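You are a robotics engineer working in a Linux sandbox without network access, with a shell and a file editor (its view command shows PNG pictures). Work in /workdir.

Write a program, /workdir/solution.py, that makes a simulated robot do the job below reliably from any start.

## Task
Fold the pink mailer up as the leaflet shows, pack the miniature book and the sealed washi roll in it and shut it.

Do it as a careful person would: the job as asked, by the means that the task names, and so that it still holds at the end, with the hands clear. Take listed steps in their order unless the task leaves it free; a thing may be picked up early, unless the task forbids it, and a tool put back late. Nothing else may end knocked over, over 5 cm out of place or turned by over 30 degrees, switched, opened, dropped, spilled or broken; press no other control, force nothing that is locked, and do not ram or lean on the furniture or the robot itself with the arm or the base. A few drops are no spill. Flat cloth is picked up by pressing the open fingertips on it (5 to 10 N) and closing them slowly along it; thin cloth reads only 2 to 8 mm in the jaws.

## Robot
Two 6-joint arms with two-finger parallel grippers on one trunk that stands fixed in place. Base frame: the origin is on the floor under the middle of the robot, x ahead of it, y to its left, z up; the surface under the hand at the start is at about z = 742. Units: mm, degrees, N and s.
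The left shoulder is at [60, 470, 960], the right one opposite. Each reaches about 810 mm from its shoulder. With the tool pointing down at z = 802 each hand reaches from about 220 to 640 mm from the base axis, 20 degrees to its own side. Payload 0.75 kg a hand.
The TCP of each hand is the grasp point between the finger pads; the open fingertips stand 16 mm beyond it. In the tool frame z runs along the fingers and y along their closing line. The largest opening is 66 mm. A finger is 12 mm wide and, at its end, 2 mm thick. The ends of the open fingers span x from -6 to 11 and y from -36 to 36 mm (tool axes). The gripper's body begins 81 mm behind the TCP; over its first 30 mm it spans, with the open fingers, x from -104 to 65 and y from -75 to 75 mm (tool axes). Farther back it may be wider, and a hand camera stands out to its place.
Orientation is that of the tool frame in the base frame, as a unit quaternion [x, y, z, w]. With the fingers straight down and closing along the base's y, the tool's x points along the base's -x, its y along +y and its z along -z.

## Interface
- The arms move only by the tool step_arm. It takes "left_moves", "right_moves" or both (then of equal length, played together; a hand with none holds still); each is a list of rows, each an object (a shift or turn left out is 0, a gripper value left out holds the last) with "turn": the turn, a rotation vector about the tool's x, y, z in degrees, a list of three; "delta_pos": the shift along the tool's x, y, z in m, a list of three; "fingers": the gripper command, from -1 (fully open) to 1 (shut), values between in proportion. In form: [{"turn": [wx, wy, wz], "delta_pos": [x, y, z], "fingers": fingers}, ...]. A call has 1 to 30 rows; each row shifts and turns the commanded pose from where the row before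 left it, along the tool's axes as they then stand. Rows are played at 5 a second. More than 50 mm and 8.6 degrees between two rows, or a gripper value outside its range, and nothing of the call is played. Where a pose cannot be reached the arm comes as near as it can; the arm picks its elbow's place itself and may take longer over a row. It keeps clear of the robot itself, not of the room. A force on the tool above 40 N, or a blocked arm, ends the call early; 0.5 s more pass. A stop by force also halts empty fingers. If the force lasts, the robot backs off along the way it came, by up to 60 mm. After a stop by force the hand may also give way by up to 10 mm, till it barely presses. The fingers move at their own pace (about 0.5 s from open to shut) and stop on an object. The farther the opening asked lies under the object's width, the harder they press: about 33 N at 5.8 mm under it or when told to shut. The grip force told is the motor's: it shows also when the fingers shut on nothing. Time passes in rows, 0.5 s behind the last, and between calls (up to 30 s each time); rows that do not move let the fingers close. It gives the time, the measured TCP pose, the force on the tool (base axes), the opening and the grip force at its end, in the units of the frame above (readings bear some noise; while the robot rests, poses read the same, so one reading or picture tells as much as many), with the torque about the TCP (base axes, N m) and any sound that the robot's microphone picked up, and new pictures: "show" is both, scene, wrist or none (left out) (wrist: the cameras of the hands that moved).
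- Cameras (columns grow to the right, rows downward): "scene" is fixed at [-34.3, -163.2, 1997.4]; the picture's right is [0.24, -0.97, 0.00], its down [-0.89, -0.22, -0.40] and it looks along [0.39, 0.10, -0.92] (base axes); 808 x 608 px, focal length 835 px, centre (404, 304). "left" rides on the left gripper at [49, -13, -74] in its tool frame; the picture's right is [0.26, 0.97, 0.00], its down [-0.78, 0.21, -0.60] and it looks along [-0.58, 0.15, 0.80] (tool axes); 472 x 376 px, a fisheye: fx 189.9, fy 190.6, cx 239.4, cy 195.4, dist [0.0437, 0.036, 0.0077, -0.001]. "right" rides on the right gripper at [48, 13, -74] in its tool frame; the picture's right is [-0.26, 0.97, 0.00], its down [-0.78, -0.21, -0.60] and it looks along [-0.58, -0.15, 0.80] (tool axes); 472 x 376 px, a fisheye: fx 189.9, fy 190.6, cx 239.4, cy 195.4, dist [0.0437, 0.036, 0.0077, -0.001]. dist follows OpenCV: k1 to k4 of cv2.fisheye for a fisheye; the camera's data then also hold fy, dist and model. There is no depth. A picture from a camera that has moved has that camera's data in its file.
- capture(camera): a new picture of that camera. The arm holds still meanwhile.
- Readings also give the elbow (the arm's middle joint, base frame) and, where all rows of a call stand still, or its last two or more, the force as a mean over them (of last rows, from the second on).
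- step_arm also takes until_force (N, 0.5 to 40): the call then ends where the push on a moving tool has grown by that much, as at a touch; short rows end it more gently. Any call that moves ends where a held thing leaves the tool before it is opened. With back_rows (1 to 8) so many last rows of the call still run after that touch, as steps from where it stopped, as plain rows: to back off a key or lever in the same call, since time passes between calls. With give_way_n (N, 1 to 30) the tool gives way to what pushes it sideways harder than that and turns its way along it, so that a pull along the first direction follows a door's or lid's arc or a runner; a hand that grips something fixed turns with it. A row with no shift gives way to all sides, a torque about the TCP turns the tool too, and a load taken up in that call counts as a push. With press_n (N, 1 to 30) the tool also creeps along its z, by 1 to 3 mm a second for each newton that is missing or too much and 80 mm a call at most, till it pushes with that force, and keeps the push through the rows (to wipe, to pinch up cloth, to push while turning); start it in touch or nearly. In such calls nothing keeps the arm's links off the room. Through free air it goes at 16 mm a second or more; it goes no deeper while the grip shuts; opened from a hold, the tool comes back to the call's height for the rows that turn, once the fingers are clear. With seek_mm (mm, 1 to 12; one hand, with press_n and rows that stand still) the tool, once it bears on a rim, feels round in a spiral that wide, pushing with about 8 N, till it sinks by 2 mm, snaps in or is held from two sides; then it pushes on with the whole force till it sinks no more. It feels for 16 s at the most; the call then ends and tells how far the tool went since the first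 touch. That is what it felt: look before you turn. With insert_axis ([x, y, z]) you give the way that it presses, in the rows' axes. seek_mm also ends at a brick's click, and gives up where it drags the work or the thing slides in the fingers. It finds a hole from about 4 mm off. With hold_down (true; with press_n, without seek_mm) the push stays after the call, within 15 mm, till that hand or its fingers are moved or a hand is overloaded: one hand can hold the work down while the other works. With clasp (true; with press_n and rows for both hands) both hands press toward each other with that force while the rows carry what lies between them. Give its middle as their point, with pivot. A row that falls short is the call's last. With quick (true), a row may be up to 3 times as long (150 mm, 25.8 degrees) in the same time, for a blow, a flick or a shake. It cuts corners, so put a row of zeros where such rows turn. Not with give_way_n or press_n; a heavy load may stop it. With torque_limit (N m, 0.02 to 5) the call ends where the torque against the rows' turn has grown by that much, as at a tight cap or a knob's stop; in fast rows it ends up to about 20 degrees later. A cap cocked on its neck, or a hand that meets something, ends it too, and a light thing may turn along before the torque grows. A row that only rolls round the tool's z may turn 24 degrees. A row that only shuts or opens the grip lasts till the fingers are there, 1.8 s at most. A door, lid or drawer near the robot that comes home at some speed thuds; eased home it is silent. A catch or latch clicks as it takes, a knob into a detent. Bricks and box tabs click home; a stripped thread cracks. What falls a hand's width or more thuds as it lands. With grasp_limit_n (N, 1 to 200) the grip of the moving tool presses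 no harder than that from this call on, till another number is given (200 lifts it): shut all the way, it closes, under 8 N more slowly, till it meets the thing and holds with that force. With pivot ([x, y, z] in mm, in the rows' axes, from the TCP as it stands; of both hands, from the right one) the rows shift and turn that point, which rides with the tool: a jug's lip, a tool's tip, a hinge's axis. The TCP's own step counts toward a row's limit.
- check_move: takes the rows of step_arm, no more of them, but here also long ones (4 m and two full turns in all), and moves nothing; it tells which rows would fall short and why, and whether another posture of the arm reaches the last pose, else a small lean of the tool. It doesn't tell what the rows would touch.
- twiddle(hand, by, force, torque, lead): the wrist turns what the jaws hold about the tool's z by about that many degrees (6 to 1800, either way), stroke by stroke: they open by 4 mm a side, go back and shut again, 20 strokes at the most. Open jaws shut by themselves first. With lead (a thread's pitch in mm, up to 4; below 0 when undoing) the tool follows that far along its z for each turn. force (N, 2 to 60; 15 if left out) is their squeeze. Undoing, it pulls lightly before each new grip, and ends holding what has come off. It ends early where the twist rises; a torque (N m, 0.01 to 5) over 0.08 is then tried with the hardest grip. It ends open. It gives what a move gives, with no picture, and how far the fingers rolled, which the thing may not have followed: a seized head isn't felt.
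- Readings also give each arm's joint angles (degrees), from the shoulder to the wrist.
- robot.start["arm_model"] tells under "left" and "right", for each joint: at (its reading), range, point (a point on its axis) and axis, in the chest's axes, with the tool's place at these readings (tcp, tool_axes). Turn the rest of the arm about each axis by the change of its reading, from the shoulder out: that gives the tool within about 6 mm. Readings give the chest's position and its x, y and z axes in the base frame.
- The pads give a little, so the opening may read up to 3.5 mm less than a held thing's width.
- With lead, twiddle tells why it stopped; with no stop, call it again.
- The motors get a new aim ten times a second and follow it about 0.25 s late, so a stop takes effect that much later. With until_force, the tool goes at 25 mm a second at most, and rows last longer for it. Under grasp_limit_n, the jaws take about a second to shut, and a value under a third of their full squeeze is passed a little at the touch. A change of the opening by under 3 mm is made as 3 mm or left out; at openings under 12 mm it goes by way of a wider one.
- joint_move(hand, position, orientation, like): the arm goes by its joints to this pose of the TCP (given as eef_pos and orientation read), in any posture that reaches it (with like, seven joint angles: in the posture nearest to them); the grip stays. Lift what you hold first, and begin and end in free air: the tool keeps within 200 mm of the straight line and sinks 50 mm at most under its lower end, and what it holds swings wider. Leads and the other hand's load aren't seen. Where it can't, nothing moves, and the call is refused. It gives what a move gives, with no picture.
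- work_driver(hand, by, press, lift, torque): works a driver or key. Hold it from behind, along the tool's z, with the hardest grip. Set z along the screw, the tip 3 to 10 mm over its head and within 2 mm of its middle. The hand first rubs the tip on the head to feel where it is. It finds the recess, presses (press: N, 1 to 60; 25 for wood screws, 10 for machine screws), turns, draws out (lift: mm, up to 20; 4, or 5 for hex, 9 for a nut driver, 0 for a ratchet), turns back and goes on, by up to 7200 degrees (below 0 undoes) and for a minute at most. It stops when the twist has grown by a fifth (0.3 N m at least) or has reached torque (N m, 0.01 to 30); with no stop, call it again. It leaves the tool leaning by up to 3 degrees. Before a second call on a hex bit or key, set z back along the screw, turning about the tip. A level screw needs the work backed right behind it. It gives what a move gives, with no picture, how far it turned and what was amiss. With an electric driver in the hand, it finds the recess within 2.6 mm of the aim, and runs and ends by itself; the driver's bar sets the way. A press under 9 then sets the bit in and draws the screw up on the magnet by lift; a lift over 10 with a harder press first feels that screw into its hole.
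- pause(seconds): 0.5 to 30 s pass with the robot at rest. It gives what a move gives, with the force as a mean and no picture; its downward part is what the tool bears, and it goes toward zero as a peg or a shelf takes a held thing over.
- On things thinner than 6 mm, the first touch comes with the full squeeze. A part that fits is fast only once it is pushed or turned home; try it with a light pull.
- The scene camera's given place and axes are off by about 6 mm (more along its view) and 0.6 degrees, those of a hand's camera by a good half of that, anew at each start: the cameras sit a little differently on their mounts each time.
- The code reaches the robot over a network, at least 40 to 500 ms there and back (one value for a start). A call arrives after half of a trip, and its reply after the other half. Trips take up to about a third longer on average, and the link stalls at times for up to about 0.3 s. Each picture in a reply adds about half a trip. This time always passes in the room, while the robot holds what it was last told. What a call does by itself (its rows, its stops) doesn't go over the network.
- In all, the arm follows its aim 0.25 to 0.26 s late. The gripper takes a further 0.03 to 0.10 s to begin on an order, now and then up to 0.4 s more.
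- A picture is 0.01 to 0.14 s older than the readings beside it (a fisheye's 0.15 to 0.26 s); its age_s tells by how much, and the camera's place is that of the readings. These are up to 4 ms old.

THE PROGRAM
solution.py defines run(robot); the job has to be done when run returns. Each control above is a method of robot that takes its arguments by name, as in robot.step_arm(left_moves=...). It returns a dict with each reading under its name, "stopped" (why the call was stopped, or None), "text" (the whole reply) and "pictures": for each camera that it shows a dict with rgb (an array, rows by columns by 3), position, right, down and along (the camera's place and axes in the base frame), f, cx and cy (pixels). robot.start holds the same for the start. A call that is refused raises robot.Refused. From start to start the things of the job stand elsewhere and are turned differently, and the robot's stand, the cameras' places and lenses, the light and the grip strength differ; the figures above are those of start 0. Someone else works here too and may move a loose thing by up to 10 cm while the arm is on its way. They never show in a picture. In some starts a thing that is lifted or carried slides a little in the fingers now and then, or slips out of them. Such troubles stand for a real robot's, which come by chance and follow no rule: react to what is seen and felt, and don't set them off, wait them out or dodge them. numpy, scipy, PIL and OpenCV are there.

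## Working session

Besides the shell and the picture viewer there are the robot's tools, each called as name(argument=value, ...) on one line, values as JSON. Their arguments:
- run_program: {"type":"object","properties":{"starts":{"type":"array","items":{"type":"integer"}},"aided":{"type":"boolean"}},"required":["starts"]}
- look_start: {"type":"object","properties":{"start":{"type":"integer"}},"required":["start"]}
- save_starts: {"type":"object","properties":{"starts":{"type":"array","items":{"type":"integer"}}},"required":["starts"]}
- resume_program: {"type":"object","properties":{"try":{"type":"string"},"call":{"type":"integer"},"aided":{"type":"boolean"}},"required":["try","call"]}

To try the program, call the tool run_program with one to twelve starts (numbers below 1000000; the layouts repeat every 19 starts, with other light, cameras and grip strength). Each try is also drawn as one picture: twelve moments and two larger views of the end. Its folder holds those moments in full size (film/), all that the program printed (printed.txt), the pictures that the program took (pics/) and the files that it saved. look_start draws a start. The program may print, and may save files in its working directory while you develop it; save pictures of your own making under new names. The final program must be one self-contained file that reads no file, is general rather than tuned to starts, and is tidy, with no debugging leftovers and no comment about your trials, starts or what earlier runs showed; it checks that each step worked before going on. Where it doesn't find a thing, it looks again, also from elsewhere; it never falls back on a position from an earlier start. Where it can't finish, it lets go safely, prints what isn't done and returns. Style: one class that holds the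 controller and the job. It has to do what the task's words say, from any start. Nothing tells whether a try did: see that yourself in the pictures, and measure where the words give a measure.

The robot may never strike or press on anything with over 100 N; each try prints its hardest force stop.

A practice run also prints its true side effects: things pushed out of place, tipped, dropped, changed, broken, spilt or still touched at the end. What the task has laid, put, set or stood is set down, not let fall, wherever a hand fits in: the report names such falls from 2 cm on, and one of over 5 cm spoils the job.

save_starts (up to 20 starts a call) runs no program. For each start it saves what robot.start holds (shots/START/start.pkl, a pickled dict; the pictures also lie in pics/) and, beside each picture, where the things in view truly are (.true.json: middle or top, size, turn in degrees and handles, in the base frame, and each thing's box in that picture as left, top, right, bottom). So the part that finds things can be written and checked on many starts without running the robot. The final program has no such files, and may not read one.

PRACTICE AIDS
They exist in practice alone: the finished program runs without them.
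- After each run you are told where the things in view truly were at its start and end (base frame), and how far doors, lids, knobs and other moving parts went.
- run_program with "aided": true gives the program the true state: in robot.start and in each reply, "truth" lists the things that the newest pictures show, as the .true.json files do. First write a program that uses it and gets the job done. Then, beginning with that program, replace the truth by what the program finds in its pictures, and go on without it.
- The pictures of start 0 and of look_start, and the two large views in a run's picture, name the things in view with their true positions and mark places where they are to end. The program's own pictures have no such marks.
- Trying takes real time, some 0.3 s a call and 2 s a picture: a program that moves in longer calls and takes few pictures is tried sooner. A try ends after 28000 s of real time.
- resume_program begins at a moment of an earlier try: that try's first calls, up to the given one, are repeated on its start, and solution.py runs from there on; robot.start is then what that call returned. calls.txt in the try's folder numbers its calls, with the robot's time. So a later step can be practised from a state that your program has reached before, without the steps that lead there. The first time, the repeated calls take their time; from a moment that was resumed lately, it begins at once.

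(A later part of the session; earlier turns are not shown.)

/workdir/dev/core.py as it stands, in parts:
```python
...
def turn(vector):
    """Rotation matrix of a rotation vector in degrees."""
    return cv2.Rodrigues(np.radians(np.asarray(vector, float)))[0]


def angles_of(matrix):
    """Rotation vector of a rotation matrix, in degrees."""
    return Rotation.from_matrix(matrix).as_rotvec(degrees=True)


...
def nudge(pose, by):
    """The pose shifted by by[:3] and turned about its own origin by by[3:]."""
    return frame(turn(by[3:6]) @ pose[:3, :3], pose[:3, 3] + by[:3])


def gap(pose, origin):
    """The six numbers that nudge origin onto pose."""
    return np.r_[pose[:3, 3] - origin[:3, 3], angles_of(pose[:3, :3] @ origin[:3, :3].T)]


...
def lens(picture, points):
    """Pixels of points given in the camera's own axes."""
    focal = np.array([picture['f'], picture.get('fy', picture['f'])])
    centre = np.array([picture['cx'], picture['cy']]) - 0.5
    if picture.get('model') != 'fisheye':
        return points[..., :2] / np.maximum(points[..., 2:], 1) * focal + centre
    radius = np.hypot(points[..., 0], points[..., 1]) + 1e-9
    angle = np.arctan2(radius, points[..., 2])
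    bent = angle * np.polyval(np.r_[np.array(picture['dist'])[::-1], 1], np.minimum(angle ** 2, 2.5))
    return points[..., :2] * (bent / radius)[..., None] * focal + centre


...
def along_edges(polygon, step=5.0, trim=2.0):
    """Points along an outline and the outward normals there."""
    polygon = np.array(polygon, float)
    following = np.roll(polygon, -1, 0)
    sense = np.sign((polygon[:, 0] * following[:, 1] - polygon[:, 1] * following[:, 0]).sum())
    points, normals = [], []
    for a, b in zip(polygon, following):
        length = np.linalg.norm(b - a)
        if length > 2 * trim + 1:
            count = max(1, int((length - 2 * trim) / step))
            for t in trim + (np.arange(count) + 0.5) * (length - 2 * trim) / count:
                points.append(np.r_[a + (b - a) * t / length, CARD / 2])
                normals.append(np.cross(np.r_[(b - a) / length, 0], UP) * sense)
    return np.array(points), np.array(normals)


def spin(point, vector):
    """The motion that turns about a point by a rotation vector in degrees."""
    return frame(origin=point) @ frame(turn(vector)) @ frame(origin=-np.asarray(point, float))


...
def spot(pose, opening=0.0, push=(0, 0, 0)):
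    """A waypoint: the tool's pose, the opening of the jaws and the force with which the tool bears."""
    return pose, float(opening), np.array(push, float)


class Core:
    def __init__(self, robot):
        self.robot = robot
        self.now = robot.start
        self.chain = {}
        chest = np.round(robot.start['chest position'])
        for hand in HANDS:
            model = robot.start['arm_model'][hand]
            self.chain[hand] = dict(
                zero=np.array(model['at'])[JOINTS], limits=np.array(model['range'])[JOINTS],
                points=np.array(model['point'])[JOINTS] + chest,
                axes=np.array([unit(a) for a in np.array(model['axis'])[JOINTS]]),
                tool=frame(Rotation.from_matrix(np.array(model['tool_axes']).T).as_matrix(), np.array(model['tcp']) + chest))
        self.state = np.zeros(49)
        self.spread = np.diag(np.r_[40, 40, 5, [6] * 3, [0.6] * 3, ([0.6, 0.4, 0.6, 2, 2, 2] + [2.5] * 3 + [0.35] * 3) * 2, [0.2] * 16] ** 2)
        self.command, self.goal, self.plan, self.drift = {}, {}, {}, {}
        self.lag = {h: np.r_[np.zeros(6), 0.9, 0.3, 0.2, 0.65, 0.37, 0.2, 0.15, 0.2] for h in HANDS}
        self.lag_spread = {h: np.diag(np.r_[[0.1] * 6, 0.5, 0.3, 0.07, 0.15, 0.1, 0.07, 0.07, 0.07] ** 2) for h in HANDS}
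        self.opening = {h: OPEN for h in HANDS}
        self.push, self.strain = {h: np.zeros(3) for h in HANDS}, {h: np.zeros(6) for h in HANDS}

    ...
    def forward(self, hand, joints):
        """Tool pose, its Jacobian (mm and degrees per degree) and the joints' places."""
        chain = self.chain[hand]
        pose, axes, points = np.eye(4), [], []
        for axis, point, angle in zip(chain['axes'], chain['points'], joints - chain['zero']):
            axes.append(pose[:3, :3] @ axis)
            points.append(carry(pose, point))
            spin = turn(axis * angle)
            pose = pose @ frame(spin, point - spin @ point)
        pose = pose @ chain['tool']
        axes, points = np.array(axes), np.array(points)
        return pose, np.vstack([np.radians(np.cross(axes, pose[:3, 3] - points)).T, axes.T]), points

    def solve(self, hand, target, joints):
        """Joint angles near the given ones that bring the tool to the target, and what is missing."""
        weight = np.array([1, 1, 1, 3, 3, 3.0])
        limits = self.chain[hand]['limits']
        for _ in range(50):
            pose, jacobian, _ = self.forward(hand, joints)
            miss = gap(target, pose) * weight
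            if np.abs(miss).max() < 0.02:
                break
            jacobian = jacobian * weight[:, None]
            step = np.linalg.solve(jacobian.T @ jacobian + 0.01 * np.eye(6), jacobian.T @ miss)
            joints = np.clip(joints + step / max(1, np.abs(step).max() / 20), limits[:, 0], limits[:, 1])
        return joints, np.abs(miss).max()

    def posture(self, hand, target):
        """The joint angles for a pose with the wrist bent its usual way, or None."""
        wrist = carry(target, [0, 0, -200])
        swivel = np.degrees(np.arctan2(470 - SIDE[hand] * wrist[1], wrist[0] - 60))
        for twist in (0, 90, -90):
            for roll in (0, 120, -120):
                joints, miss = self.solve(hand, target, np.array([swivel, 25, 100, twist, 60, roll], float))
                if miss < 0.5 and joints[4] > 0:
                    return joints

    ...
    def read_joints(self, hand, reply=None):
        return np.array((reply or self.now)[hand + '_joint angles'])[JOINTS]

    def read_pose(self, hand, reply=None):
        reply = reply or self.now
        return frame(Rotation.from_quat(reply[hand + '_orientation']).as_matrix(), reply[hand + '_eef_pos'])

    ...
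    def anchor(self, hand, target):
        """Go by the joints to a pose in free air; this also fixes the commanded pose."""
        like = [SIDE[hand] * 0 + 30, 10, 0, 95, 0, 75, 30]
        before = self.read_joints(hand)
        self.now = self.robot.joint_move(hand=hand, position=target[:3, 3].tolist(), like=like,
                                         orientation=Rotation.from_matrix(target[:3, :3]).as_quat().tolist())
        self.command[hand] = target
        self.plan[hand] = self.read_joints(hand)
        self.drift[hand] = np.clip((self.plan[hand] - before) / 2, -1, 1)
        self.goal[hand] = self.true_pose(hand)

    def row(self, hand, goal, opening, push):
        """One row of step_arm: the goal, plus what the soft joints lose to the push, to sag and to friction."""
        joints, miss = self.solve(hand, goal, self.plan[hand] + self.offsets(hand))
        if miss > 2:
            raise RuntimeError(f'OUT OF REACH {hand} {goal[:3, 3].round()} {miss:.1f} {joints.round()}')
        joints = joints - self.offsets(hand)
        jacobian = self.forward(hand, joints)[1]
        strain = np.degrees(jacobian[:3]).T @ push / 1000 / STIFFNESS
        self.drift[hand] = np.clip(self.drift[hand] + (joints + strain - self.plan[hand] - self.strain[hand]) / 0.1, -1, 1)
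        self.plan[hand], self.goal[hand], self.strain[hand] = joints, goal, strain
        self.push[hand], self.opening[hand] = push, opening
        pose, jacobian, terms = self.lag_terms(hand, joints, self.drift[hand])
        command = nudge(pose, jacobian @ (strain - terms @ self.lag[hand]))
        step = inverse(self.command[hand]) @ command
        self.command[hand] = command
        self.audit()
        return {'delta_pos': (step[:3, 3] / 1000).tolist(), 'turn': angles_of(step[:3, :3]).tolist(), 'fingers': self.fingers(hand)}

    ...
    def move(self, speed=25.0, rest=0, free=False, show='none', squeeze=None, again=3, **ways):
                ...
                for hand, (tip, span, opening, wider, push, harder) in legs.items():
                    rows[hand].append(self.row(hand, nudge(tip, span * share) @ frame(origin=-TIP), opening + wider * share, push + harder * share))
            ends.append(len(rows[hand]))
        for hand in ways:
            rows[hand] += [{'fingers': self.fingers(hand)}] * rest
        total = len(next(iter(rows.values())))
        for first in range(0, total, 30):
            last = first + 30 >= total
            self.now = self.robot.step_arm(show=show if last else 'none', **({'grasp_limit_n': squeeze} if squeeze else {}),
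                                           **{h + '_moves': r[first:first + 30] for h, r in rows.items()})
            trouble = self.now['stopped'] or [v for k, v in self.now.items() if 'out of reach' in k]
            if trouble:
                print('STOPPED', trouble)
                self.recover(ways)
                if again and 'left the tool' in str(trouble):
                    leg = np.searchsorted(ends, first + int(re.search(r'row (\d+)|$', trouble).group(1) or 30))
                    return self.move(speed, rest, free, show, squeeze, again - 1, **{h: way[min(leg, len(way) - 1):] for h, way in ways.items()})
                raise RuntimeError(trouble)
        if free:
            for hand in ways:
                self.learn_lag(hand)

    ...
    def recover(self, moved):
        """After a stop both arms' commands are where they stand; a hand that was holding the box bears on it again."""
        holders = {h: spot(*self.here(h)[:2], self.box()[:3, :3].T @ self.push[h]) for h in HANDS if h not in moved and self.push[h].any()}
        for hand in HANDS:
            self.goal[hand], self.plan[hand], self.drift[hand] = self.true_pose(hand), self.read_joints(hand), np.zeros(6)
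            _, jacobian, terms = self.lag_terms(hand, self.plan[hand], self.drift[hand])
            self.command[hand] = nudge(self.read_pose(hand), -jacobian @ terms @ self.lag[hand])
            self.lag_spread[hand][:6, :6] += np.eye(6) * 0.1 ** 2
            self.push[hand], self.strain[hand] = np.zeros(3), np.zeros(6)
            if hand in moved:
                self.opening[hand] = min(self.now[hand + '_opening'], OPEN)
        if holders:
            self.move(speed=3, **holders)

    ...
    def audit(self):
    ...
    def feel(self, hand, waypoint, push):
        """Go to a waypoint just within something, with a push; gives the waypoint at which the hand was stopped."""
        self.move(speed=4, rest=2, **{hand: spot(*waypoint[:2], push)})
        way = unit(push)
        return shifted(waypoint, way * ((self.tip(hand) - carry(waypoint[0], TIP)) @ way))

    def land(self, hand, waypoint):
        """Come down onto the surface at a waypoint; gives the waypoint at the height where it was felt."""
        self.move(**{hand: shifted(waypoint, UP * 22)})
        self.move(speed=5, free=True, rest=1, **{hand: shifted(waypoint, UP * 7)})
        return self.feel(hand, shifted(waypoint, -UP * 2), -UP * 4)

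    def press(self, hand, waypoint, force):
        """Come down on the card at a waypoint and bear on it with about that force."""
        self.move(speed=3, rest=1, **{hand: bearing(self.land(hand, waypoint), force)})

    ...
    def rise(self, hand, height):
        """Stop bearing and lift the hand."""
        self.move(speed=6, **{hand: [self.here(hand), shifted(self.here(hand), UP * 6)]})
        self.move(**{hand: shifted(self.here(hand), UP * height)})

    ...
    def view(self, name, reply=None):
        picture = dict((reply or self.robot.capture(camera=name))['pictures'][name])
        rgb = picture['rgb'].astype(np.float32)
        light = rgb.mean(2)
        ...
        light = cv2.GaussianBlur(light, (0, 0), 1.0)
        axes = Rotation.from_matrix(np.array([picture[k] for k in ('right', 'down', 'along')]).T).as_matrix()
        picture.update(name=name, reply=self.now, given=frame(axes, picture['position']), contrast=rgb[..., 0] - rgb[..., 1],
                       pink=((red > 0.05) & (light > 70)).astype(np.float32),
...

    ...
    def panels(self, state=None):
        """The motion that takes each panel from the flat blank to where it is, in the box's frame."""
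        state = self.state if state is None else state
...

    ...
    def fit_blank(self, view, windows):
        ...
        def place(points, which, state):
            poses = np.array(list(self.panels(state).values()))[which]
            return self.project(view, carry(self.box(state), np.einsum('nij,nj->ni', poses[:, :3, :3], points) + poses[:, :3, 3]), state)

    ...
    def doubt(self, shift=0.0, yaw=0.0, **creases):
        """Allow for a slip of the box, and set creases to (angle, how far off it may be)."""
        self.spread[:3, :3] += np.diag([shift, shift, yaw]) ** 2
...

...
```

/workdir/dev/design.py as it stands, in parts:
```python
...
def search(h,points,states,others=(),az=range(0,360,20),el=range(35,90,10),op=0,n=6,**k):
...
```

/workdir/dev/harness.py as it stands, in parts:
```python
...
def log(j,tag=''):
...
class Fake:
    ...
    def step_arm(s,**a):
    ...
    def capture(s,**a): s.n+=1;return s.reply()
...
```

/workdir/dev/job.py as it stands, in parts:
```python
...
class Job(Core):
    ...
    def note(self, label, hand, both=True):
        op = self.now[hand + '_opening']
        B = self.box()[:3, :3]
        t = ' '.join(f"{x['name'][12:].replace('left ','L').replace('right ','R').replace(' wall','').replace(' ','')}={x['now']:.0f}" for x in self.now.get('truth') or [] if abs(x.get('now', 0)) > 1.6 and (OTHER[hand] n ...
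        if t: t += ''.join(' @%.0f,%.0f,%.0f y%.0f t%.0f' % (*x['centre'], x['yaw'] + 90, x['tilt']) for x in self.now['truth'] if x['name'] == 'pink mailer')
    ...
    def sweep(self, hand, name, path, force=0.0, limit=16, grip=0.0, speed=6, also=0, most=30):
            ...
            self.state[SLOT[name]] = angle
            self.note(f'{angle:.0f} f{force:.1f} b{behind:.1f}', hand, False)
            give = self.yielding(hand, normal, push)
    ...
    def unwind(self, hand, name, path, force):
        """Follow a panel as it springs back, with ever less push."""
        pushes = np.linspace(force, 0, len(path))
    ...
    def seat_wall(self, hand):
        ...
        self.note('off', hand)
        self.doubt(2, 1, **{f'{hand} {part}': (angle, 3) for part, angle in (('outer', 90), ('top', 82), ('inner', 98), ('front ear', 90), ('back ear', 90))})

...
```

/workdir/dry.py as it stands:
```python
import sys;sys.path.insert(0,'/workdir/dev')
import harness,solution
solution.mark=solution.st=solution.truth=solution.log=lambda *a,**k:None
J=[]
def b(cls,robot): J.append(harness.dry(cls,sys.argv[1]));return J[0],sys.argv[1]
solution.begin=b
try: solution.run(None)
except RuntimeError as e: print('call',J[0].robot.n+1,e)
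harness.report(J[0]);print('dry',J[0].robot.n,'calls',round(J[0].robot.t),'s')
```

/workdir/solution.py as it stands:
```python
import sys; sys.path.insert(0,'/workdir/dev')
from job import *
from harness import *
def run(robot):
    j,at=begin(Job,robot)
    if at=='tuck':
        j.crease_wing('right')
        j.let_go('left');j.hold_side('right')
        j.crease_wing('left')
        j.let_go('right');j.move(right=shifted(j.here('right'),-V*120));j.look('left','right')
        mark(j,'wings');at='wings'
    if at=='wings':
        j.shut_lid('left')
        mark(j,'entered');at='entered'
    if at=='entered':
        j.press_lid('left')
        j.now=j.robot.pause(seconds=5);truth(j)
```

```bash
cd /workdir && mkdir -p old && cp dev/core.py dev/job.py dev/harness.py dry.py old/
cat > dev/full.py <<'E'
"""Fold a flat mailer into a box, pack a book and a washi roll in it and shut it.

The cameras fit a model of the creased blank, which also calibrates the arms. All moves are planned in the box's own
frame (u toward the lid, v to the left, z up from the mat) and carry the push that the soft joints need. Card springs
back, so each crease is folded well past the angle at which it is to rest.
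"""
import re

import cv2
import numpy as np
from scipy.spatial.transform import Rotation

HANDS = ('left', 'right')
SIDE = {'left': 1, 'right': -1}
OTHER = {'left': 'right', 'right': 'left'}
U, V, UP = np.eye(3)

JOINTS = [0, 1, 3, 4, 5, 6]                             # the joints that move, among the seven readings
STIFFNESS = np.array([1.25, 4.7, 4.3, 1.1, 2.1, 1.0])   # N m a degree
OPEN = 66.0
TIP = np.array([2.5, 0.0, 16.0])                        # the shut fingertips, in the tool's frame
HAND_PARTS = (((-35, -75, -105), (33, 75, -70)), ((33, -22, -95), (62, 22, -72)), ((-110, -23, -150), (-35, 23, -85)),
              ((-25, -58, -70), (25, 58, -30)))         # rail, camera, camera mount and finger roots
TRUNK = 186.0                                           # low parts of a hand stay ahead of this x

TABLE = 742.0
CARD = 2.6
FOLDING_PLACE = np.array([365.0, -95.0, 0.0])           # x, y and yaw at which both hands reach all creases
PACKING_PLACE = np.array([380.0, -20.0, 0.0])
ASIDE = np.array([270.0, -430.0])
THINGS = {'book': dict(hand='right', width=52, height=18, rim=4.3), 'roll': dict(hand='left', width=48, height=16, rim=8.5)}


def sin(degrees):
    return np.sin(np.radians(degrees))


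def cos(degrees):
    return np.cos(np.radians(degrees))


def unit(vector):
    return np.asarray(vector, float) / np.linalg.norm(vector)


def ramp(value, low, high):
    return np.clip((value - low) / (high - low), 0, 1)


def turn(vector):
    """Rotation matrix of a rotation vector in degrees."""
    return cv2.Rodrigues(np.radians(np.asarray(vector, float)))[0]


def angles_of(matrix):
    """Rotation vector of a rotation matrix, in degrees."""
    return Rotation.from_matrix(matrix).as_rotvec(degrees=True)


def frame(axes=np.eye(3), origin=(0, 0, 0)):
    pose = np.eye(4)
    pose[:3, :3], pose[:3, 3] = axes, origin
    return pose


def inverse(pose):
    return frame(pose[:3, :3].T, -pose[:3, :3].T @ pose[:3, 3])


def carry(pose, points):
    return np.asarray(points, float) @ pose[:3, :3].T + pose[:3, 3]


def nudge(pose, by):
    """The pose shifted by by[:3] and turned about its own origin by by[3:]."""
    return frame(turn(by[3:6]) @ pose[:3, :3], pose[:3, 3] + by[:3])


def gap(pose, origin):
    """The six numbers that nudge origin onto pose."""
    return np.r_[pose[:3, 3] - origin[:3, 3], angles_of(pose[:3, :3] @ origin[:3, :3].T)]


def spin(point, vector):
    """The motion that turns about a point by a rotation vector in degrees."""
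    return frame(origin=point) @ frame(turn(vector)) @ frame(origin=-np.asarray(point, float))


def aim(point, along, camera_side):
    """Tool pose with the fingertips on a point and the fingers pointing along a direction."""
    z = unit(along)
    x = unit(np.asarray(camera_side, float) - z * np.dot(camera_side, z))
    axes = np.array([x, np.cross(z, x), z]).T
    return frame(axes, np.asarray(point, float) - axes @ TIP)


def spot(pose, opening=0.0, push=(0, 0, 0)):
    """A waypoint: the tool's pose, the opening of the jaws and the force with which the tool bears."""
    return pose, float(opening), np.array(push, float)


def pushing(waypoint, push):
    return spot(*waypoint[:2], push)


def gaping(waypoint, opening):
    return spot(waypoint[0], opening, waypoint[2])


def shifted(waypoint, by):
    return (frame(origin=by) @ waypoint[0], *waypoint[1:])


def drawn_back(waypoint, by):
    return (waypoint[0] @ frame(origin=[0, 0, -by]), *waypoint[1:])


def leaning(point, azimuth, elevation, roll, opening=0.0):
    """Waypoint with the fingertips on a point and the hand lying toward a direction; at roll 0 its camera is on top."""
    back = np.array([cos(elevation) * cos(azimuth), cos(elevation) * sin(azimuth), sin(elevation)])
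    top = [-cos(azimuth) * back[2], -sin(azimuth) * back[2], cos(elevation)]
    return spot(aim(point, -back, turn(back * roll) @ top), opening)


def finger(point, back, face, opening, camera_side):
    """Waypoint with one fingertip on a point, its pad toward `face`, and the hand lying toward `back`."""
    across = np.cross(face, back)
    pose = aim(point, -np.asarray(back, float), across * np.sign(np.dot(across, camera_side)))
    pose[:3, 3] += pose[:3, 1] * np.sign(pose[:3, 1] @ face) * opening / 2
    return spot(pose, opening)


def sample(image, pixels):
    flat = pixels.reshape(-1, 1, 2).astype(np.float32)
    parts = [cv2.remap(image, flat[i:i + 30000], None, cv2.INTER_LINEAR) for i in range(0, len(flat), 30000)]
    return np.concatenate(parts).reshape(pixels.shape[:-1])


def lens(picture, points):
    """Pixels of points given in the camera's own axes."""
    focal = np.array([picture['f'], picture.get('fy', picture['f'])])
    centre = np.array([picture['cx'], picture['cy']]) - 0.5
    if picture.get('model') != 'fisheye':
        return points[..., :2] / np.maximum(points[..., 2:], 1) * focal + centre
    radius = np.hypot(points[..., 0], points[..., 1]) + 1e-9
    angle = np.arctan2(radius, points[..., 2])
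    bent = angle * np.polyval(np.r_[np.array(picture['dist'])[::-1], 1], np.minimum(angle ** 2, 2.5))
    return points[..., :2] * (bent / radius)[..., None] * focal + centre


def along_edges(polygon, step=5.0, trim=2.0):
    """Points along an outline and the outward normals there."""
    polygon = np.array(polygon, float)
    following = np.roll(polygon, -1, 0)
    sense = np.sign((polygon[:, 0] * following[:, 1] - polygon[:, 1] * following[:, 0]).sum())
    points, normals = [], []
    for a, b in zip(polygon, following):
        length = np.linalg.norm(b - a)
        if length > 2 * trim + 1:
            count = max(1, int((length - 2 * trim) / step))
            for t in trim + (np.arange(count) + 0.5) * (length - 2 * trim) / count:
                points.append(np.r_[a + (b - a) * t / length, CARD / 2])
                normals.append(np.cross(np.r_[(b - a) / length, 0], UP) * sense)
    return np.array(points), np.array(normals)


def blank_panels():
    """The flat blank. For each panel: its parent, a point of its crease, the way to its free edge and its outline."""
    def mirrored(half):
        return half + [(u, -v) for u, v in half[::-1]]

    panels = {
        'base': (None, None, None, mirrored([(-54, 88), (54, 88)])),
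        'front': ('base', (-54, 0), (-1, 0),
                  mirrored([(-102.5, 1), (-104, 5.5), (-107.5, 8.8), (-112.5, 10), (-112.5, 85), (-54, 85)])),
        'back': ('base', (54, 0), (1, 0), mirrored([(54, 85), (113, 85)])),
        'lid': ('back', (113, 0), (1, 0), mirrored([(113, 77), (217.6, 77)])),
        'tuck': ('lid', (217.6, 0), (1, 0), mirrored([(217.6, 73), (251, 73), (261, 70.5), (269, 63), (271.5, 53)]))}
    ear = [(56, 85), (56, 132), (59, 135), (96, 135), (110, 110), (111, 85)]
    for hand, side in SIDE.items():
        for name, parent, outline in (
                ('front ear', 'front', [(-u, v) for u, v in ear]),
                ('back ear', 'back', ear),
                ('wing', 'lid', [(114, 77), (117, 88), (124, 100), (134, 111), (161, 127), (195, 127), (212, 77)]),
                ('outer', 'base', [(-53, 88), (-53, 147.2), (53, 147.2), (53, 88)]),
                ('top', f'{hand} outer', [(-50, 147.2), (-50, 154.1), (50, 154.1), (50, 147.2)]),
                ('inner', f'{hand} top', [(-50, 154.1), (-47, 211), (47, 211), (50, 154.1)])):
            panels[f'{hand} {name}'] = (parent, (0, side * outline[0][1]), (0, side), [(u, side * v) for u, v in outline])
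    return panels


PANELS = blank_panels()
# The estimated state: the box's x, y and yaw; the scene camera's error (6); for each hand its joints' errors (6) and
# its camera's error (6); the angle of each crease.
SLOT = {'scene': 3, 'left': 9, 'right': 21, **{name: 32 + k for k, name in enumerate(PANELS) if k}}


class Job:
    def __init__(self, robot):
        self.robot = robot
        self.now = robot.start
        self.chain = {}
        chest = np.round(robot.start['chest position'])
        for hand in HANDS:
            model = robot.start['arm_model'][hand]
            axes = Rotation.from_matrix(np.array(model['tool_axes']).T).as_matrix()
            self.chain[hand] = dict(
                zero=np.array(model['at'])[JOINTS], limits=np.array(model['range'])[JOINTS],
                points=np.array(model['point'])[JOINTS] + chest, tool=frame(axes, np.array(model['tcp']) + chest),
                axes=np.array([unit(a) for a in np.array(model['axis'])[JOINTS]]))
        arm_doubt = [0.6, 0.4, 0.6, 2, 2, 2] + [2.5] * 3 + [0.35] * 3
        self.state = np.zeros(49)
        self.spread = np.diag(np.r_[40, 40, 5, [6] * 3, [0.6] * 3, arm_doubt * 2, [0.2] * 16] ** 2)
        self.command, self.goal, self.plan, self.drift, self.holding = {}, {}, {}, {}, {}
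        self.lag = {h: np.r_[np.zeros(6), 0.9, 0.3, 0.2, 0.65, 0.37, 0.2, 0.15, 0.2] for h in HANDS}
        self.lag_spread = {h: np.diag(np.r_[[0.1] * 6, 0.5, 0.3, 0.07, 0.15, 0.1, 0.07, 0.07, 0.07] ** 2) for h in HANDS}
        self.opening = {h: OPEN for h in HANDS}
        self.push = {h: np.zeros(3) for h in HANDS}
        self.strain = {h: np.zeros(6) for h in HANDS}

    # ------------------------------------------------------------------ kinematics

    def forward(self, hand, joints):
        """Tool pose, its Jacobian (mm and degrees per degree) and the joints' places."""
        chain = self.chain[hand]
        pose, axes, points = np.eye(4), [], []
        for axis, point, angle in zip(chain['axes'], chain['points'], joints - chain['zero']):
            axes.append(pose[:3, :3] @ axis)
            points.append(carry(pose, point))
            rotation = turn(axis * angle)
            pose = pose @ frame(rotation, point - rotation @ point)
        pose = pose @ chain['tool']
        axes, points = np.array(axes), np.array(points)
        return pose, np.vstack([np.radians(np.cross(axes, pose[:3, 3] - points)).T, axes.T]), points

    def solve(self, hand, target, joints):
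        """Joint angles near the given ones that bring the tool to the target, and what is missing."""
        weight = np.array([1, 1, 1, 3, 3, 3.0])
        limits = self.chain[hand]['limits']
        for _ in range(50):
            pose, jacobian, _ = self.forward(hand, joints)
            miss = gap(target, pose) * weight
            if np.abs(miss).max() < 0.02:
                break
            jacobian = jacobian * weight[:, None]
            step = np.linalg.solve(jacobian.T @ jacobian + 0.01 * np.eye(6), jacobian.T @ miss)
            joints = np.clip(joints + step / max(1, np.abs(step).max() / 20), limits[:, 0], limits[:, 1])
        return joints, np.abs(miss).max()

    def posture(self, hand, target):
        """The joint angles for a pose with the wrist bent its usual way, or None."""
        wrist = carry(target, [0, 0, -200])
        swivel = np.degrees(np.arctan2(470 - SIDE[hand] * wrist[1], wrist[0] - 60))
        for twist in (0, 90, -90):
            for roll in (0, 120, -120):
                joints, miss = self.solve(hand, target, np.array([swivel, 25, 100, twist, 60, roll], float))
                if miss < 0.5 and joints[4] > 0:
                    return joints
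        return None

    def offsets(self, hand, state=None):
        return (self.state if state is None else state)[SLOT[hand]:SLOT[hand] + 6]

    def read_joints(self, hand, reply=None):
        return np.array((reply or self.now)[hand + '_joint angles'])[JOINTS]

    def read_pose(self, hand, reply=None):
        reply = reply or self.now
        return frame(Rotation.from_quat(reply[hand + '_orientation']).as_matrix(), reply[hand + '_eef_pos'])

    def true_pose(self, hand, state=None, reply=None):
        joints = self.read_joints(hand, reply)
        fix = self.forward(hand, joints + self.offsets(hand, state))[0] @ inverse(self.forward(hand, joints)[0])
        return fix @ self.read_pose(hand, reply)

    def box(self, state=None):
        state = self.state if state is None else state
        return frame(turn([0, 0, state[2]]), [state[0], state[1], TABLE])

    def tip(self, hand, at=TIP):
        """Where the fingertips truly are, in the box's frame."""
        return carry(inverse(self.box()) @ self.true_pose(hand), at)

    def here(self, hand):
        """The waypoint that the hand was last sent to, without its push."""
        return spot(inverse(self.box()) @ self.goal[hand], self.opening[hand])

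    def panels(self, state=None):
        """The motion that takes each panel from the flat blank to where it is, in the box's frame."""
        state = self.state if state is None else state
        poses = {'base': np.eye(4)}
        for name, (parent, crease, out, _) in list(PANELS.items())[1:]:
            poses[name] = poses[parent] @ spin([*crease, CARD / 2], np.array([out[1], -out[0], 0]) * state[SLOT[name]])
        return poses

    def panel(self, name, angle, **others):
        """The motion of one panel if its crease, and any others named, stood at these angles."""
        state = self.state.copy()
        for crease, value in {name: angle, **others}.items():
            state[SLOT[crease]] = value
        return self.panels(state)[name]

    def room(self, waypoint):
        """How far the bulky parts of a hand at a waypoint stay from the card and from the robot's trunk."""
        grid = np.stack(np.meshgrid(*[np.linspace(0, 1, 5)] * 3), -1).reshape(-1, 3)
        points = carry(waypoint[0], np.vstack([low + grid * np.subtract(high, low) for low, high in HAND_PARTS]))
        world = carry(self.box(), points)
        least = world[world[:, 2] < 860, 0].min(initial=999) - TRUNK
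        for name, pose in self.panels().items():
            outline = np.array(PANELS[name][3])
            local = carry(inverse(pose), points)
            beyond = local - np.clip(local, [*outline.min(0), 0], [*outline.max(0), CARD])
            least = min(least, np.linalg.norm(beyond, axis=1).min())
        return least

    # ------------------------------------------------------------------ motion

    def lag_terms(self, hand, joints, drift):
        """The tool's pose and Jacobian, and how the joints' offsets, sag and friction make them trail their command."""
        pose, jacobian, points = self.forward(hand, joints)
        load = [np.linalg.norm((points[4] + points[2] - 2 * points[1])[:2]) / 720, np.linalg.norm((points[4] - points[2])[:2]) / 320]
        return pose, jacobian, np.hstack([np.eye(6), np.eye(6)[:, 1:3] * load, -np.diag(drift)])

    def learn_lag(self, hand):
        """Refine the lag from where a hand has come to rest in free air."""
        _, jacobian, terms = self.lag_terms(hand, self.plan[hand], self.drift[hand])
        sees = jacobian @ terms
        miss = gap(self.read_pose(hand), self.command[hand]) - sees @ self.lag[hand]
        spread = self.lag_spread[hand] + np.diag(np.r_[[0.03] * 6, np.zeros(8)] ** 2)
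        noise = jacobian @ jacobian.T * 0.15 ** 2 + np.diag([0.3] * 3 + [0.1] * 3) ** 2
        gain = spread @ sees.T @ np.linalg.inv(sees @ spread @ sees.T + noise)
        self.lag[hand] = self.lag[hand] + gain @ miss
        self.lag_spread[hand] = spread - gain @ sees @ spread

    def anchor(self, hand, target):
        """Go by the joints to a pose in free air; this also fixes the commanded pose."""
        before = self.read_joints(hand)
        self.now = self.robot.joint_move(hand=hand, position=target[:3, 3].tolist(), like=[30, 10, 0, 95, 0, 75, 30],
                                         orientation=Rotation.from_matrix(target[:3, :3]).as_quat().tolist())
        self.command[hand] = target
        self.plan[hand] = self.read_joints(hand)
        self.drift[hand] = np.clip((self.plan[hand] - before) / 2, -1, 1)
        self.goal[hand] = self.true_pose(hand)

    def row(self, hand, goal, opening, push):
        """One row of step_arm: the goal, plus what the soft joints lose to the push, to sag and to friction."""
        joints, miss = self.solve(hand, goal, self.plan[hand] + self.offsets(hand))
        if miss > 2:
            raise RuntimeError(f'the {hand} hand cannot reach {goal[:3, 3].round()}')
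        joints = joints - self.offsets(hand)
        jacobian = self.forward(hand, joints)[1]
        strain = np.degrees(jacobian[:3]).T @ push / 1000 / STIFFNESS
        self.drift[hand] = np.clip(self.drift[hand] + (joints + strain - self.plan[hand] - self.strain[hand]) / 0.1, -1, 1)
        self.plan[hand], self.goal[hand], self.strain[hand] = joints, goal, strain
        self.push[hand], self.opening[hand] = push, opening
        pose, jacobian, terms = self.lag_terms(hand, joints, self.drift[hand])
        command = nudge(pose, jacobian @ (strain - terms @ self.lag[hand]))
        step = inverse(self.command[hand]) @ command
        self.command[hand] = command
        self.audit()  #D
        return {'delta_pos': (step[:3, 3] / 1000).tolist(), 'turn': angles_of(step[:3, :3]).tolist(), 'fingers': self.fingers(hand)}

    def fingers(self, hand):
        return float(np.clip(1 - 2 * self.opening[hand] / OPEN, -1, 1))

    def rows(self, ways, speed):
        """The rows that lead the hands through their waypoints together, and how many are done at each waypoint."""
        box = self.box()
        rows, ends = {h: [] for h in ways}, [0]
        for leg in range(max(map(len, ways.values()))):
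            legs, count = {}, 1
            for hand, way in ways.items():
                pose, opening, push = way[min(leg, len(way) - 1)]
                tip = self.goal[hand] @ frame(origin=TIP)
                span = gap(box @ pose @ frame(origin=TIP), tip)
                harder = box[:3, :3] @ push - self.push[hand]
                legs[hand] = tip, span, self.opening[hand], opening - self.opening[hand], self.push[hand], harder
                count = max(count, np.linalg.norm(span[:3]) / speed, np.linalg.norm(span[3:]) / min(6.0, 1.5 + speed / 4),
                            np.linalg.norm(harder) / 5)
            count = int(np.ceil(count - 1e-6))
            for share in np.arange(1, count + 1) / count:
                for hand, (tip, span, opening, wider, push, harder) in legs.items():
                    goal = nudge(tip, span * share) @ frame(origin=-TIP)
                    rows[hand].append(self.row(hand, goal, opening + wider * share, push + harder * share))
            ends.append(ends[-1] + count)
        return rows, ends[1:]

    def move(self, speed=25.0, rest=0, free=False, show='none', squeeze=None, again=3, **ways):
        """Lead the hands through their waypoints at `speed` mm a row; `free` tells that they end in free air.

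        Card that springs out of the jaws ends a call like a dropped thing; the move is then taken up `again`.
        """
        ways = {h: way if isinstance(way, list) else [way] for h, way in ways.items()}
        books = (self.command, self.goal, self.plan, self.drift, self.opening, self.push, self.strain)
        before = [dict(book) for book in books]
        try:
            rows, ends = self.rows(ways, speed)
        except RuntimeError:
            for book, entries in zip(books, before):
                book.update(entries)
            raise
        for hand in ways:
            rows[hand] += [{'fingers': self.fingers(hand)}] * rest
        for first in range(0, ends[-1] + rest, 30):
            options = {'grasp_limit_n': squeeze} if squeeze else {}
            self.now = self.robot.step_arm(show=show if first + 30 >= ends[-1] + rest else 'none', **options,
                                           **{h + '_moves': r[first:first + 30] for h, r in rows.items()})
            trouble = self.now['stopped'] or ' '.join(str(v) for k, v in self.now.items() if 'out of reach' in k)
            if trouble:
                print('   STOPPED', trouble[:90])  #D
                self.recover(ways)
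                if not again or 'left the tool' not in trouble:
                    raise RuntimeError(trouble)
                leg = np.searchsorted(ends, first + int(re.search(r'row (\d+)|$', trouble).group(1) or 30))
                remaining = {h: way[min(leg, len(way) - 1):] for h, way in ways.items()}
                return self.move(speed, rest, free, show, squeeze, again - 1, **remaining)
        if free:
            for hand in ways:
                self.learn_lag(hand)

    def recover(self, moved):
        """After a stop both arms' commands are where they stand; a hand that was holding the box bears on it again."""
        holders = {h: pushing(self.here(h), self.box()[:3, :3].T @ self.push[h]) for h in HANDS if h not in moved and self.push[h].any()}
        for hand in HANDS:
            self.goal[hand], self.plan[hand], self.drift[hand] = self.true_pose(hand), self.read_joints(hand), np.zeros(6)
            _, jacobian, terms = self.lag_terms(hand, self.plan[hand], self.drift[hand])
            self.command[hand] = nudge(self.read_pose(hand), -jacobian @ terms @ self.lag[hand])
            self.lag_spread[hand][:6, :6] += np.eye(6) * 0.1 ** 2
            self.push[hand], self.strain[hand] = np.zeros(3), np.zeros(6)
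            if hand in moved:
                self.opening[hand] = min(self.now[hand + '_opening'], OPEN)
        if holders:
            self.move(speed=3, **holders)

    def travel(self, hand, waypoint, **options):
        """Take the fingertips straight to a waypoint, with the hand turning as its joints allow."""
        box = self.box()
        end = self.posture(hand, box @ waypoint[0])
        if end is None:
            raise RuntimeError(f'the {hand} hand has no posture for {(box @ waypoint[0])[:3, 3].round()}')
        start, first, last = self.plan[hand] + self.offsets(hand), carry(self.goal[hand], TIP), carry(box @ waypoint[0], TIP)
        steps = int(np.ceil(np.abs(end - start).max() / 22 + 0.1))
        way = []
        for share in np.arange(1, steps + 1) / steps:
            axes = self.forward(hand, start + (end - start) * share)[0][:3, :3]
            way.append(spot(inverse(box) @ frame(axes, first + (last - first) * share - axes @ TIP), waypoint[1]))
        self.move(**{'speed': 40, hand: way, **options})

    def shut(self, hand, squeeze, rows):
        """Shut the jaws with the arm still; gives the opening at which they stop."""
        self.opening[hand] = 0.0
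        self.now = self.robot.step_arm(grasp_limit_n=squeeze, **{hand + '_moves': [{'fingers': 1.0}] * rows})
        if self.now['stopped']:
            trouble = self.now['stopped']
            self.recover([hand])
            raise RuntimeError(trouble)
        return self.now[hand + '_opening']

    def feel(self, hand, waypoint, push):
        """Go to a waypoint just within something, with a push; gives the waypoint at which the hand was stopped."""
        self.move(speed=4, rest=2, **{hand: pushing(waypoint, push)})
        way = unit(push)
        return shifted(waypoint, way * ((self.tip(hand) - carry(waypoint[0], TIP)) @ way))

    def land(self, hand, waypoint):
        """Come down onto the surface at a waypoint; gives the waypoint at the height where it was felt."""
        self.move(**{hand: shifted(waypoint, UP * 22)})
        self.move(speed=5, free=True, rest=1, **{hand: shifted(waypoint, UP * 7)})
        return self.feel(hand, shifted(waypoint, -UP * 2), -UP * 4)

    def hold_down(self, hand, waypoint, force):
        """Come down on the card at a waypoint and bear on it with about that force."""
        self.travel(hand, shifted(waypoint, UP * 75))
        self.move(speed=3, rest=1, **{hand: pushing(self.land(hand, waypoint), -UP * force)})

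    def rise(self, hand, height):
        """Stop bearing and lift the hand."""
        self.move(speed=6, **{hand: [self.here(hand), shifted(self.here(hand), UP * 6)]})
        self.move(**{hand: shifted(self.here(hand), UP * height)})

    def sweep(self, hand, name, path, force, limit, most=30, grip=0.0, also=0):
        """Lead a hand through (angle, waypoint) pairs round a crease, adding the push that the crease turns out to take."""
        for angle, waypoint in path:
            axes = self.panel(name, angle)[:3, :3]
            normal = axes[:, 2]
            push = normal - grip * axes[:, :2] @ PANELS[name][2]
            self.move(speed=6, rest=1, **{hand: pushing(waypoint, push * force + also)})
            self.state[SLOT[name]] = angle
            behind = (carry(waypoint[0], TIP) - self.tip(hand)) @ normal
            self.note(f'{angle:.0f} f{force:.1f} b{behind:.1f}', hand, 2)  #D
            jacobian = self.box()[:3, :3].T @ self.forward(hand, self.plan[hand])[1][:3]
            give = normal @ (jacobian / STIFFNESS) @ np.degrees(jacobian).T @ push / 1000
            if force + behind / give > most:
                break
            force = np.clip(force + behind / max(give, 0.8), 0, limit)
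        return force

    def unwind(self, hand, name, path, force):
        """Follow a panel as it springs back, with ever less push."""
        pushes = np.linspace(force, 0, len(path))
        self.move(speed=6, rest=1, **{hand: [pushing(way, self.panel(name, a)[:3, 2] * push) for (a, way), push in zip(path, pushes)]})
        self.state[SLOT[name]] = path[-1][0]

    # ------------------------------------------------------------------ vision

    def view(self, name, reply=None):
        """A picture, with maps of the colours that matter and the readings that go with it."""
        reply = reply or self.robot.capture(camera=name)
        picture = dict(reply['pictures'][name])
        rgb = picture['rgb'].astype(np.float32)
        light = rgb.mean(2)
        blush = cv2.GaussianBlur((rgb[..., 0] - rgb[..., 1]) / (3 * light + 30), (0, 0), 1.5)
        light = cv2.GaussianBlur(light, (0, 0), 1.0)
        r, g, b = cv2.split(np.log(cv2.GaussianBlur(rgb, (0, 0), 0.6) + 20))
        red, yellow = r - g, g - b
        axes = Rotation.from_matrix(np.array([picture[k] for k in ('right', 'down', 'along')]).T).as_matrix()
        picture.update(
            name=name, reply=self.now, given=frame(axes, picture['position']), contrast=rgb[..., 0] - rgb[..., 1],
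            pink=((blush > 0.05) & (light > 70)).astype(np.float32), mat=((blush < -0.06) & (light > 25)).astype(np.float32),
            book=ramp(red, 0.42, 0.75) * ramp(yellow, 0.3, 0.1), roll=ramp(red, 0.2, 0.38) * ramp(yellow, 0.25, 0.45),
            white=ramp(abs(red), 0.3, 0.15) * ramp(abs(yellow), 0.3, 0.15) * ramp(g, 4.5, 4.9))
        self.keep(picture, reply)  #D
        return picture

    def project(self, view, points, state=None):
        """Pixels of points of the base frame, with the camera where the state says it truly is."""
        state = self.state if state is None else state
        name, slot = view['name'], SLOT[view['name']]
        if name == 'scene':
            camera = nudge(view['given'], state[slot:slot + 6])
        else:
            mount = nudge(inverse(self.read_pose(name, view['reply'])) @ view['given'], state[slot + 6:slot + 12])
            camera = self.true_pose(name, state, view['reply']) @ mount
        return lens(view, carry(inverse(camera), points))

    def find_blank(self, view):
        """The best match of the flat blank's outline in a view: score, x, y and yaw."""
        cell = 4.0
        xs, ys = np.arange(-50, 900, cell), np.arange(-650, 650, cell)
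        pixels = self.project(view, np.stack(np.broadcast_arrays(xs[:, None], ys[None], TABLE), -1))
        chart = sample(view['pink'], pixels) - sample(view['mat'], pixels)
        best = (-np.inf,)
        for yaw in range(-60, 61, 2):
            shape = np.zeros((161, 161), np.uint8)
            for *_, outline in PANELS.values():
                corners = np.array(outline) @ turn([0, 0, yaw])[:2, :2].T / cell + 80
                cv2.fillPoly(shape, [np.round(corners[:, ::-1] * 16).astype(np.int32)], 1, shift=4)
            mask = 2.0 * shape - cv2.dilate(shape, np.ones((9, 9), np.uint8))
            score = cv2.matchTemplate(chart, mask.astype(np.float32), cv2.TM_CCORR) / np.abs(mask).sum()
            i, j = np.unravel_index(score.argmax(), score.shape)
            best = max(best, (score[i, j], xs[i + 80], ys[j + 80], yaw))
        return best

    def fit(self, view, windows=(16, 8, 4, 2)):
        """Refine the state from the card's edges against the mat, sought in ever narrower windows of pixels."""
        edges = [along_edges(panel[3]) for panel in PANELS.values()]
        owner = np.concatenate([[k] * len(e[0]) for k, e in enumerate(edges)])
        middle, outward = (np.vstack(part) for part in zip(*edges))

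        def place(points, which, state):
            poses = np.array(list(self.panels(state).values()))[which]
            folded = np.einsum('nij,nj->ni', poses[:, :3, :3], points) + poses[:, :3, 3]
            return self.project(view, carry(self.box(state), folded), state)

        prior, state, known = self.state, self.state.copy(), np.linalg.inv(self.spread)
        for window in windows:
            pixels = place(middle, owner, state)
            tangent = place(middle + np.cross(UP, outward) * 0.5, owner, state) - pixels
            normal = tangent[:, ::-1] * [1, -1] / (np.linalg.norm(tangent, axis=1, keepdims=True) + 1e-9)
            normal *= np.sign(((place(middle + outward * 0.5, owner, state) - pixels) * normal).sum(1))[:, None]
            points = middle + UP * CARD / 2 * np.sign(((place(middle + UP, owner, state) - pixels) * normal).sum(1))[:, None]
            cover = np.zeros(view['pink'].shape, np.float32)
            for k in range(len(edges)):
                cv2.fillPoly(cover, [np.round(pixels[owner == k] * 16).astype(np.int32)], 1, shift=4)
            pixels = place(points, owner, state)
            clear = sample(cover, pixels[:, None] + normal[:, None] * np.array([[2], [4], [6]])).max(1) < 0.5
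            steps = np.arange(-window - 3, window + 3.1, 0.5)
            line = pixels[:, None] + normal[:, None] * steps[:, None]
            contrast, pink, mat = (sample(view[k], line) for k in ('contrast', 'pink', 'mat'))
            steps = steps[6:-6]
            strength = (contrast[:, 4:-8] - contrast[:, 8:-4]) * (pink[:, :-12] > 0.5) * (mat[:, 12:] > 0.5)
            strength *= 1 - 0.3 * np.abs(steps) / window
            index = np.clip(strength.argmax(1), 1, len(steps) - 2)
            a, b, c = (strength[np.arange(len(index)), index + k] for k in (-1, 0, 1))
            shift = steps[index] + 0.5 * np.clip((a - c) / (2 * (a - 2 * b + c) - 1e-9), -0.5, 0.5)
            seen = (b > 15) & clear
            if seen.sum() < 10:
                return 0, 0.0
            found = (pixels + normal * shift[:, None])[seen]
            error, *nearby = (((place(points[seen], owner[seen], state + d) - found) * normal[seen]).sum(1)
                              for d in (0, *np.eye(len(state)) * 0.01))
            slope = (np.array(nearby) - error).T / 0.01
            step = np.zeros(len(state))
            for _ in range(3):
                weight = 1 / (1 + ((error + slope @ step) / (window / 4)) ** 2) / 1.5 ** 2
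                info = known + slope.T @ (slope * weight[:, None])
                step = -np.linalg.solve(info, slope.T @ (weight * error) + known @ (state - prior))
            state = state + step
        self.state, self.spread = state, np.linalg.inv(info)
        return int(seen.sum()), round(float(np.median(np.abs(error + slope @ step))), 2)

    def doubt(self, shift=0.0, yaw=0.0, **creases):
        """Allow for a slip of the box, and set creases to (angle, how far off it may be)."""
        self.spread[:3, :3] += np.diag([shift, shift, yaw]) ** 2
        for name, (angle, spread) in creases.items():
            k = SLOT[name]
            self.spread[k], self.spread[:, k] = 0, 0
            self.state[k], self.spread[k, k] = angle, spread ** 2

    def look(self, *names):
        fits = [self.fit(self.view(name)) for name in names or HANDS]
        self.looked(fits)  #D

    def match(self, name, view, centre, reach, cell, floor=0.0):
        """The best match of a thing's top (a coloured rim round a white label) near a place: score, x, y and yaw."""
        thing = THINGS[name]
        half = int(45 / cell)
        grid, near = np.arange(-reach - half * cell, reach + half * cell + 0.1, cell), np.arange(-half, half + 1) * cell
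        points = np.broadcast_arrays(centre[0] + grid[:, None], centre[1] + grid, TABLE + floor + thing['height'])
        pixels = self.project(view, np.stack(points, -1))
        charts = sample(view[name], pixels), sample(view['white'], pixels)
        best = (0.0, *centre[:2], 0.0)
        for yaw in np.arange(-90, 90, 1.5 * cell) if name == 'book' else [0]:
            a, b = abs(near[:, None] * cos(yaw) + near * sin(yaw)), abs(near * cos(yaw) - near[:, None] * sin(yaw))
            depth = np.minimum(26 - a, 35 - b) if name == 'book' else 24 - np.hypot(a, b)
            score = 1.0
            for chart, (start, end) in zip(charts, ((0, thing['rim']), (thing['rim'], thing['rim'] + 6))):
                band = ramp(depth - start, -cell / 2, cell / 2) * ramp(depth - end, cell / 2, -cell / 2)
                score = score * np.sqrt(cv2.matchTemplate(chart, (band / band.sum()).astype(np.float32), cv2.TM_CCORR).clip(0))
            i, j = np.unravel_index(score.argmax(), score.shape)
            best = max(best, (float(score[i, j]), centre[0] + grid[i + half], centre[1] + grid[j + half], yaw))
        return best

    def find(self, name):
        """Seek a thing on its hand's half of the table, from one place after another; gives its x, y and yaw."""
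        hand = THINGS[name]['hand']
        side = SIDE[hand]
        for x, y in ((340, 330), (430, 270), (270, 420), (340, 200)):
            post = spot(inverse(self.box()) @ aim([x, side * y, TABLE + 210], -UP, -U), OPEN)
            self.travel(hand, post, rest=2)
            score, *place = max(self.match(name, self.view(camera), (430, side * 250), 280, 2.0) for camera in (hand, 'scene'))
            self.found('find', name, score, place)  #D
            if score > 0.45:
                return np.array(place)
        raise RuntimeError(f'the {name} is not to be seen')

    def calibrate(self):
        """Find the blank, then look at it from several sides to learn the errors of the arms and cameras."""
        for hand in HANDS:
            self.anchor(hand, aim([330, 420 * SIDE[hand], 960], -UP, -U))
        scene = self.view('scene')
        score, *self.state[:3] = self.find_blank(scene)
        fits = [self.fit(scene, (6, 3, 2))]
        stations = (((60, 150, 170), (0.1, -0.3), (0, -1)), ((130, 130, 100), (0, 0), (0.3, -1)),
                    ((60, 130, 90), (0.1, -0.7), (0.1, -1)), ((-30, 120, 90), (0.6, -0.2), (-1, 0.3)),
                    ((20, 140, 100), (-0.2, -0.1), (-1, -0.7)), ((90, 120, 130), (0.3, -0.4), (-1, -0.2)))
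        for k, (place, lean, camera_side) in enumerate(stations):
            ways = {}
            for hand in HANDS:
                mirror, back = np.array([1, SIDE[hand], 1]), self.box()[:3, :3].T
                ways[hand] = spot(aim(mirror * place, back @ (mirror * [*lean, -1]), back @ (mirror * [*camera_side, 0])), OPEN)
            self.move(rest=2, free=True, show='wrist', **ways)
            for hand in HANDS:
                fits.append(self.fit(self.view(hand, self.now), (24, 12, 6, 3, 2) if k < 2 else (8, 4, 2)))
        self.looked([round(float(score), 2)] + fits)  #D
E
echo done
```

```text
done
```

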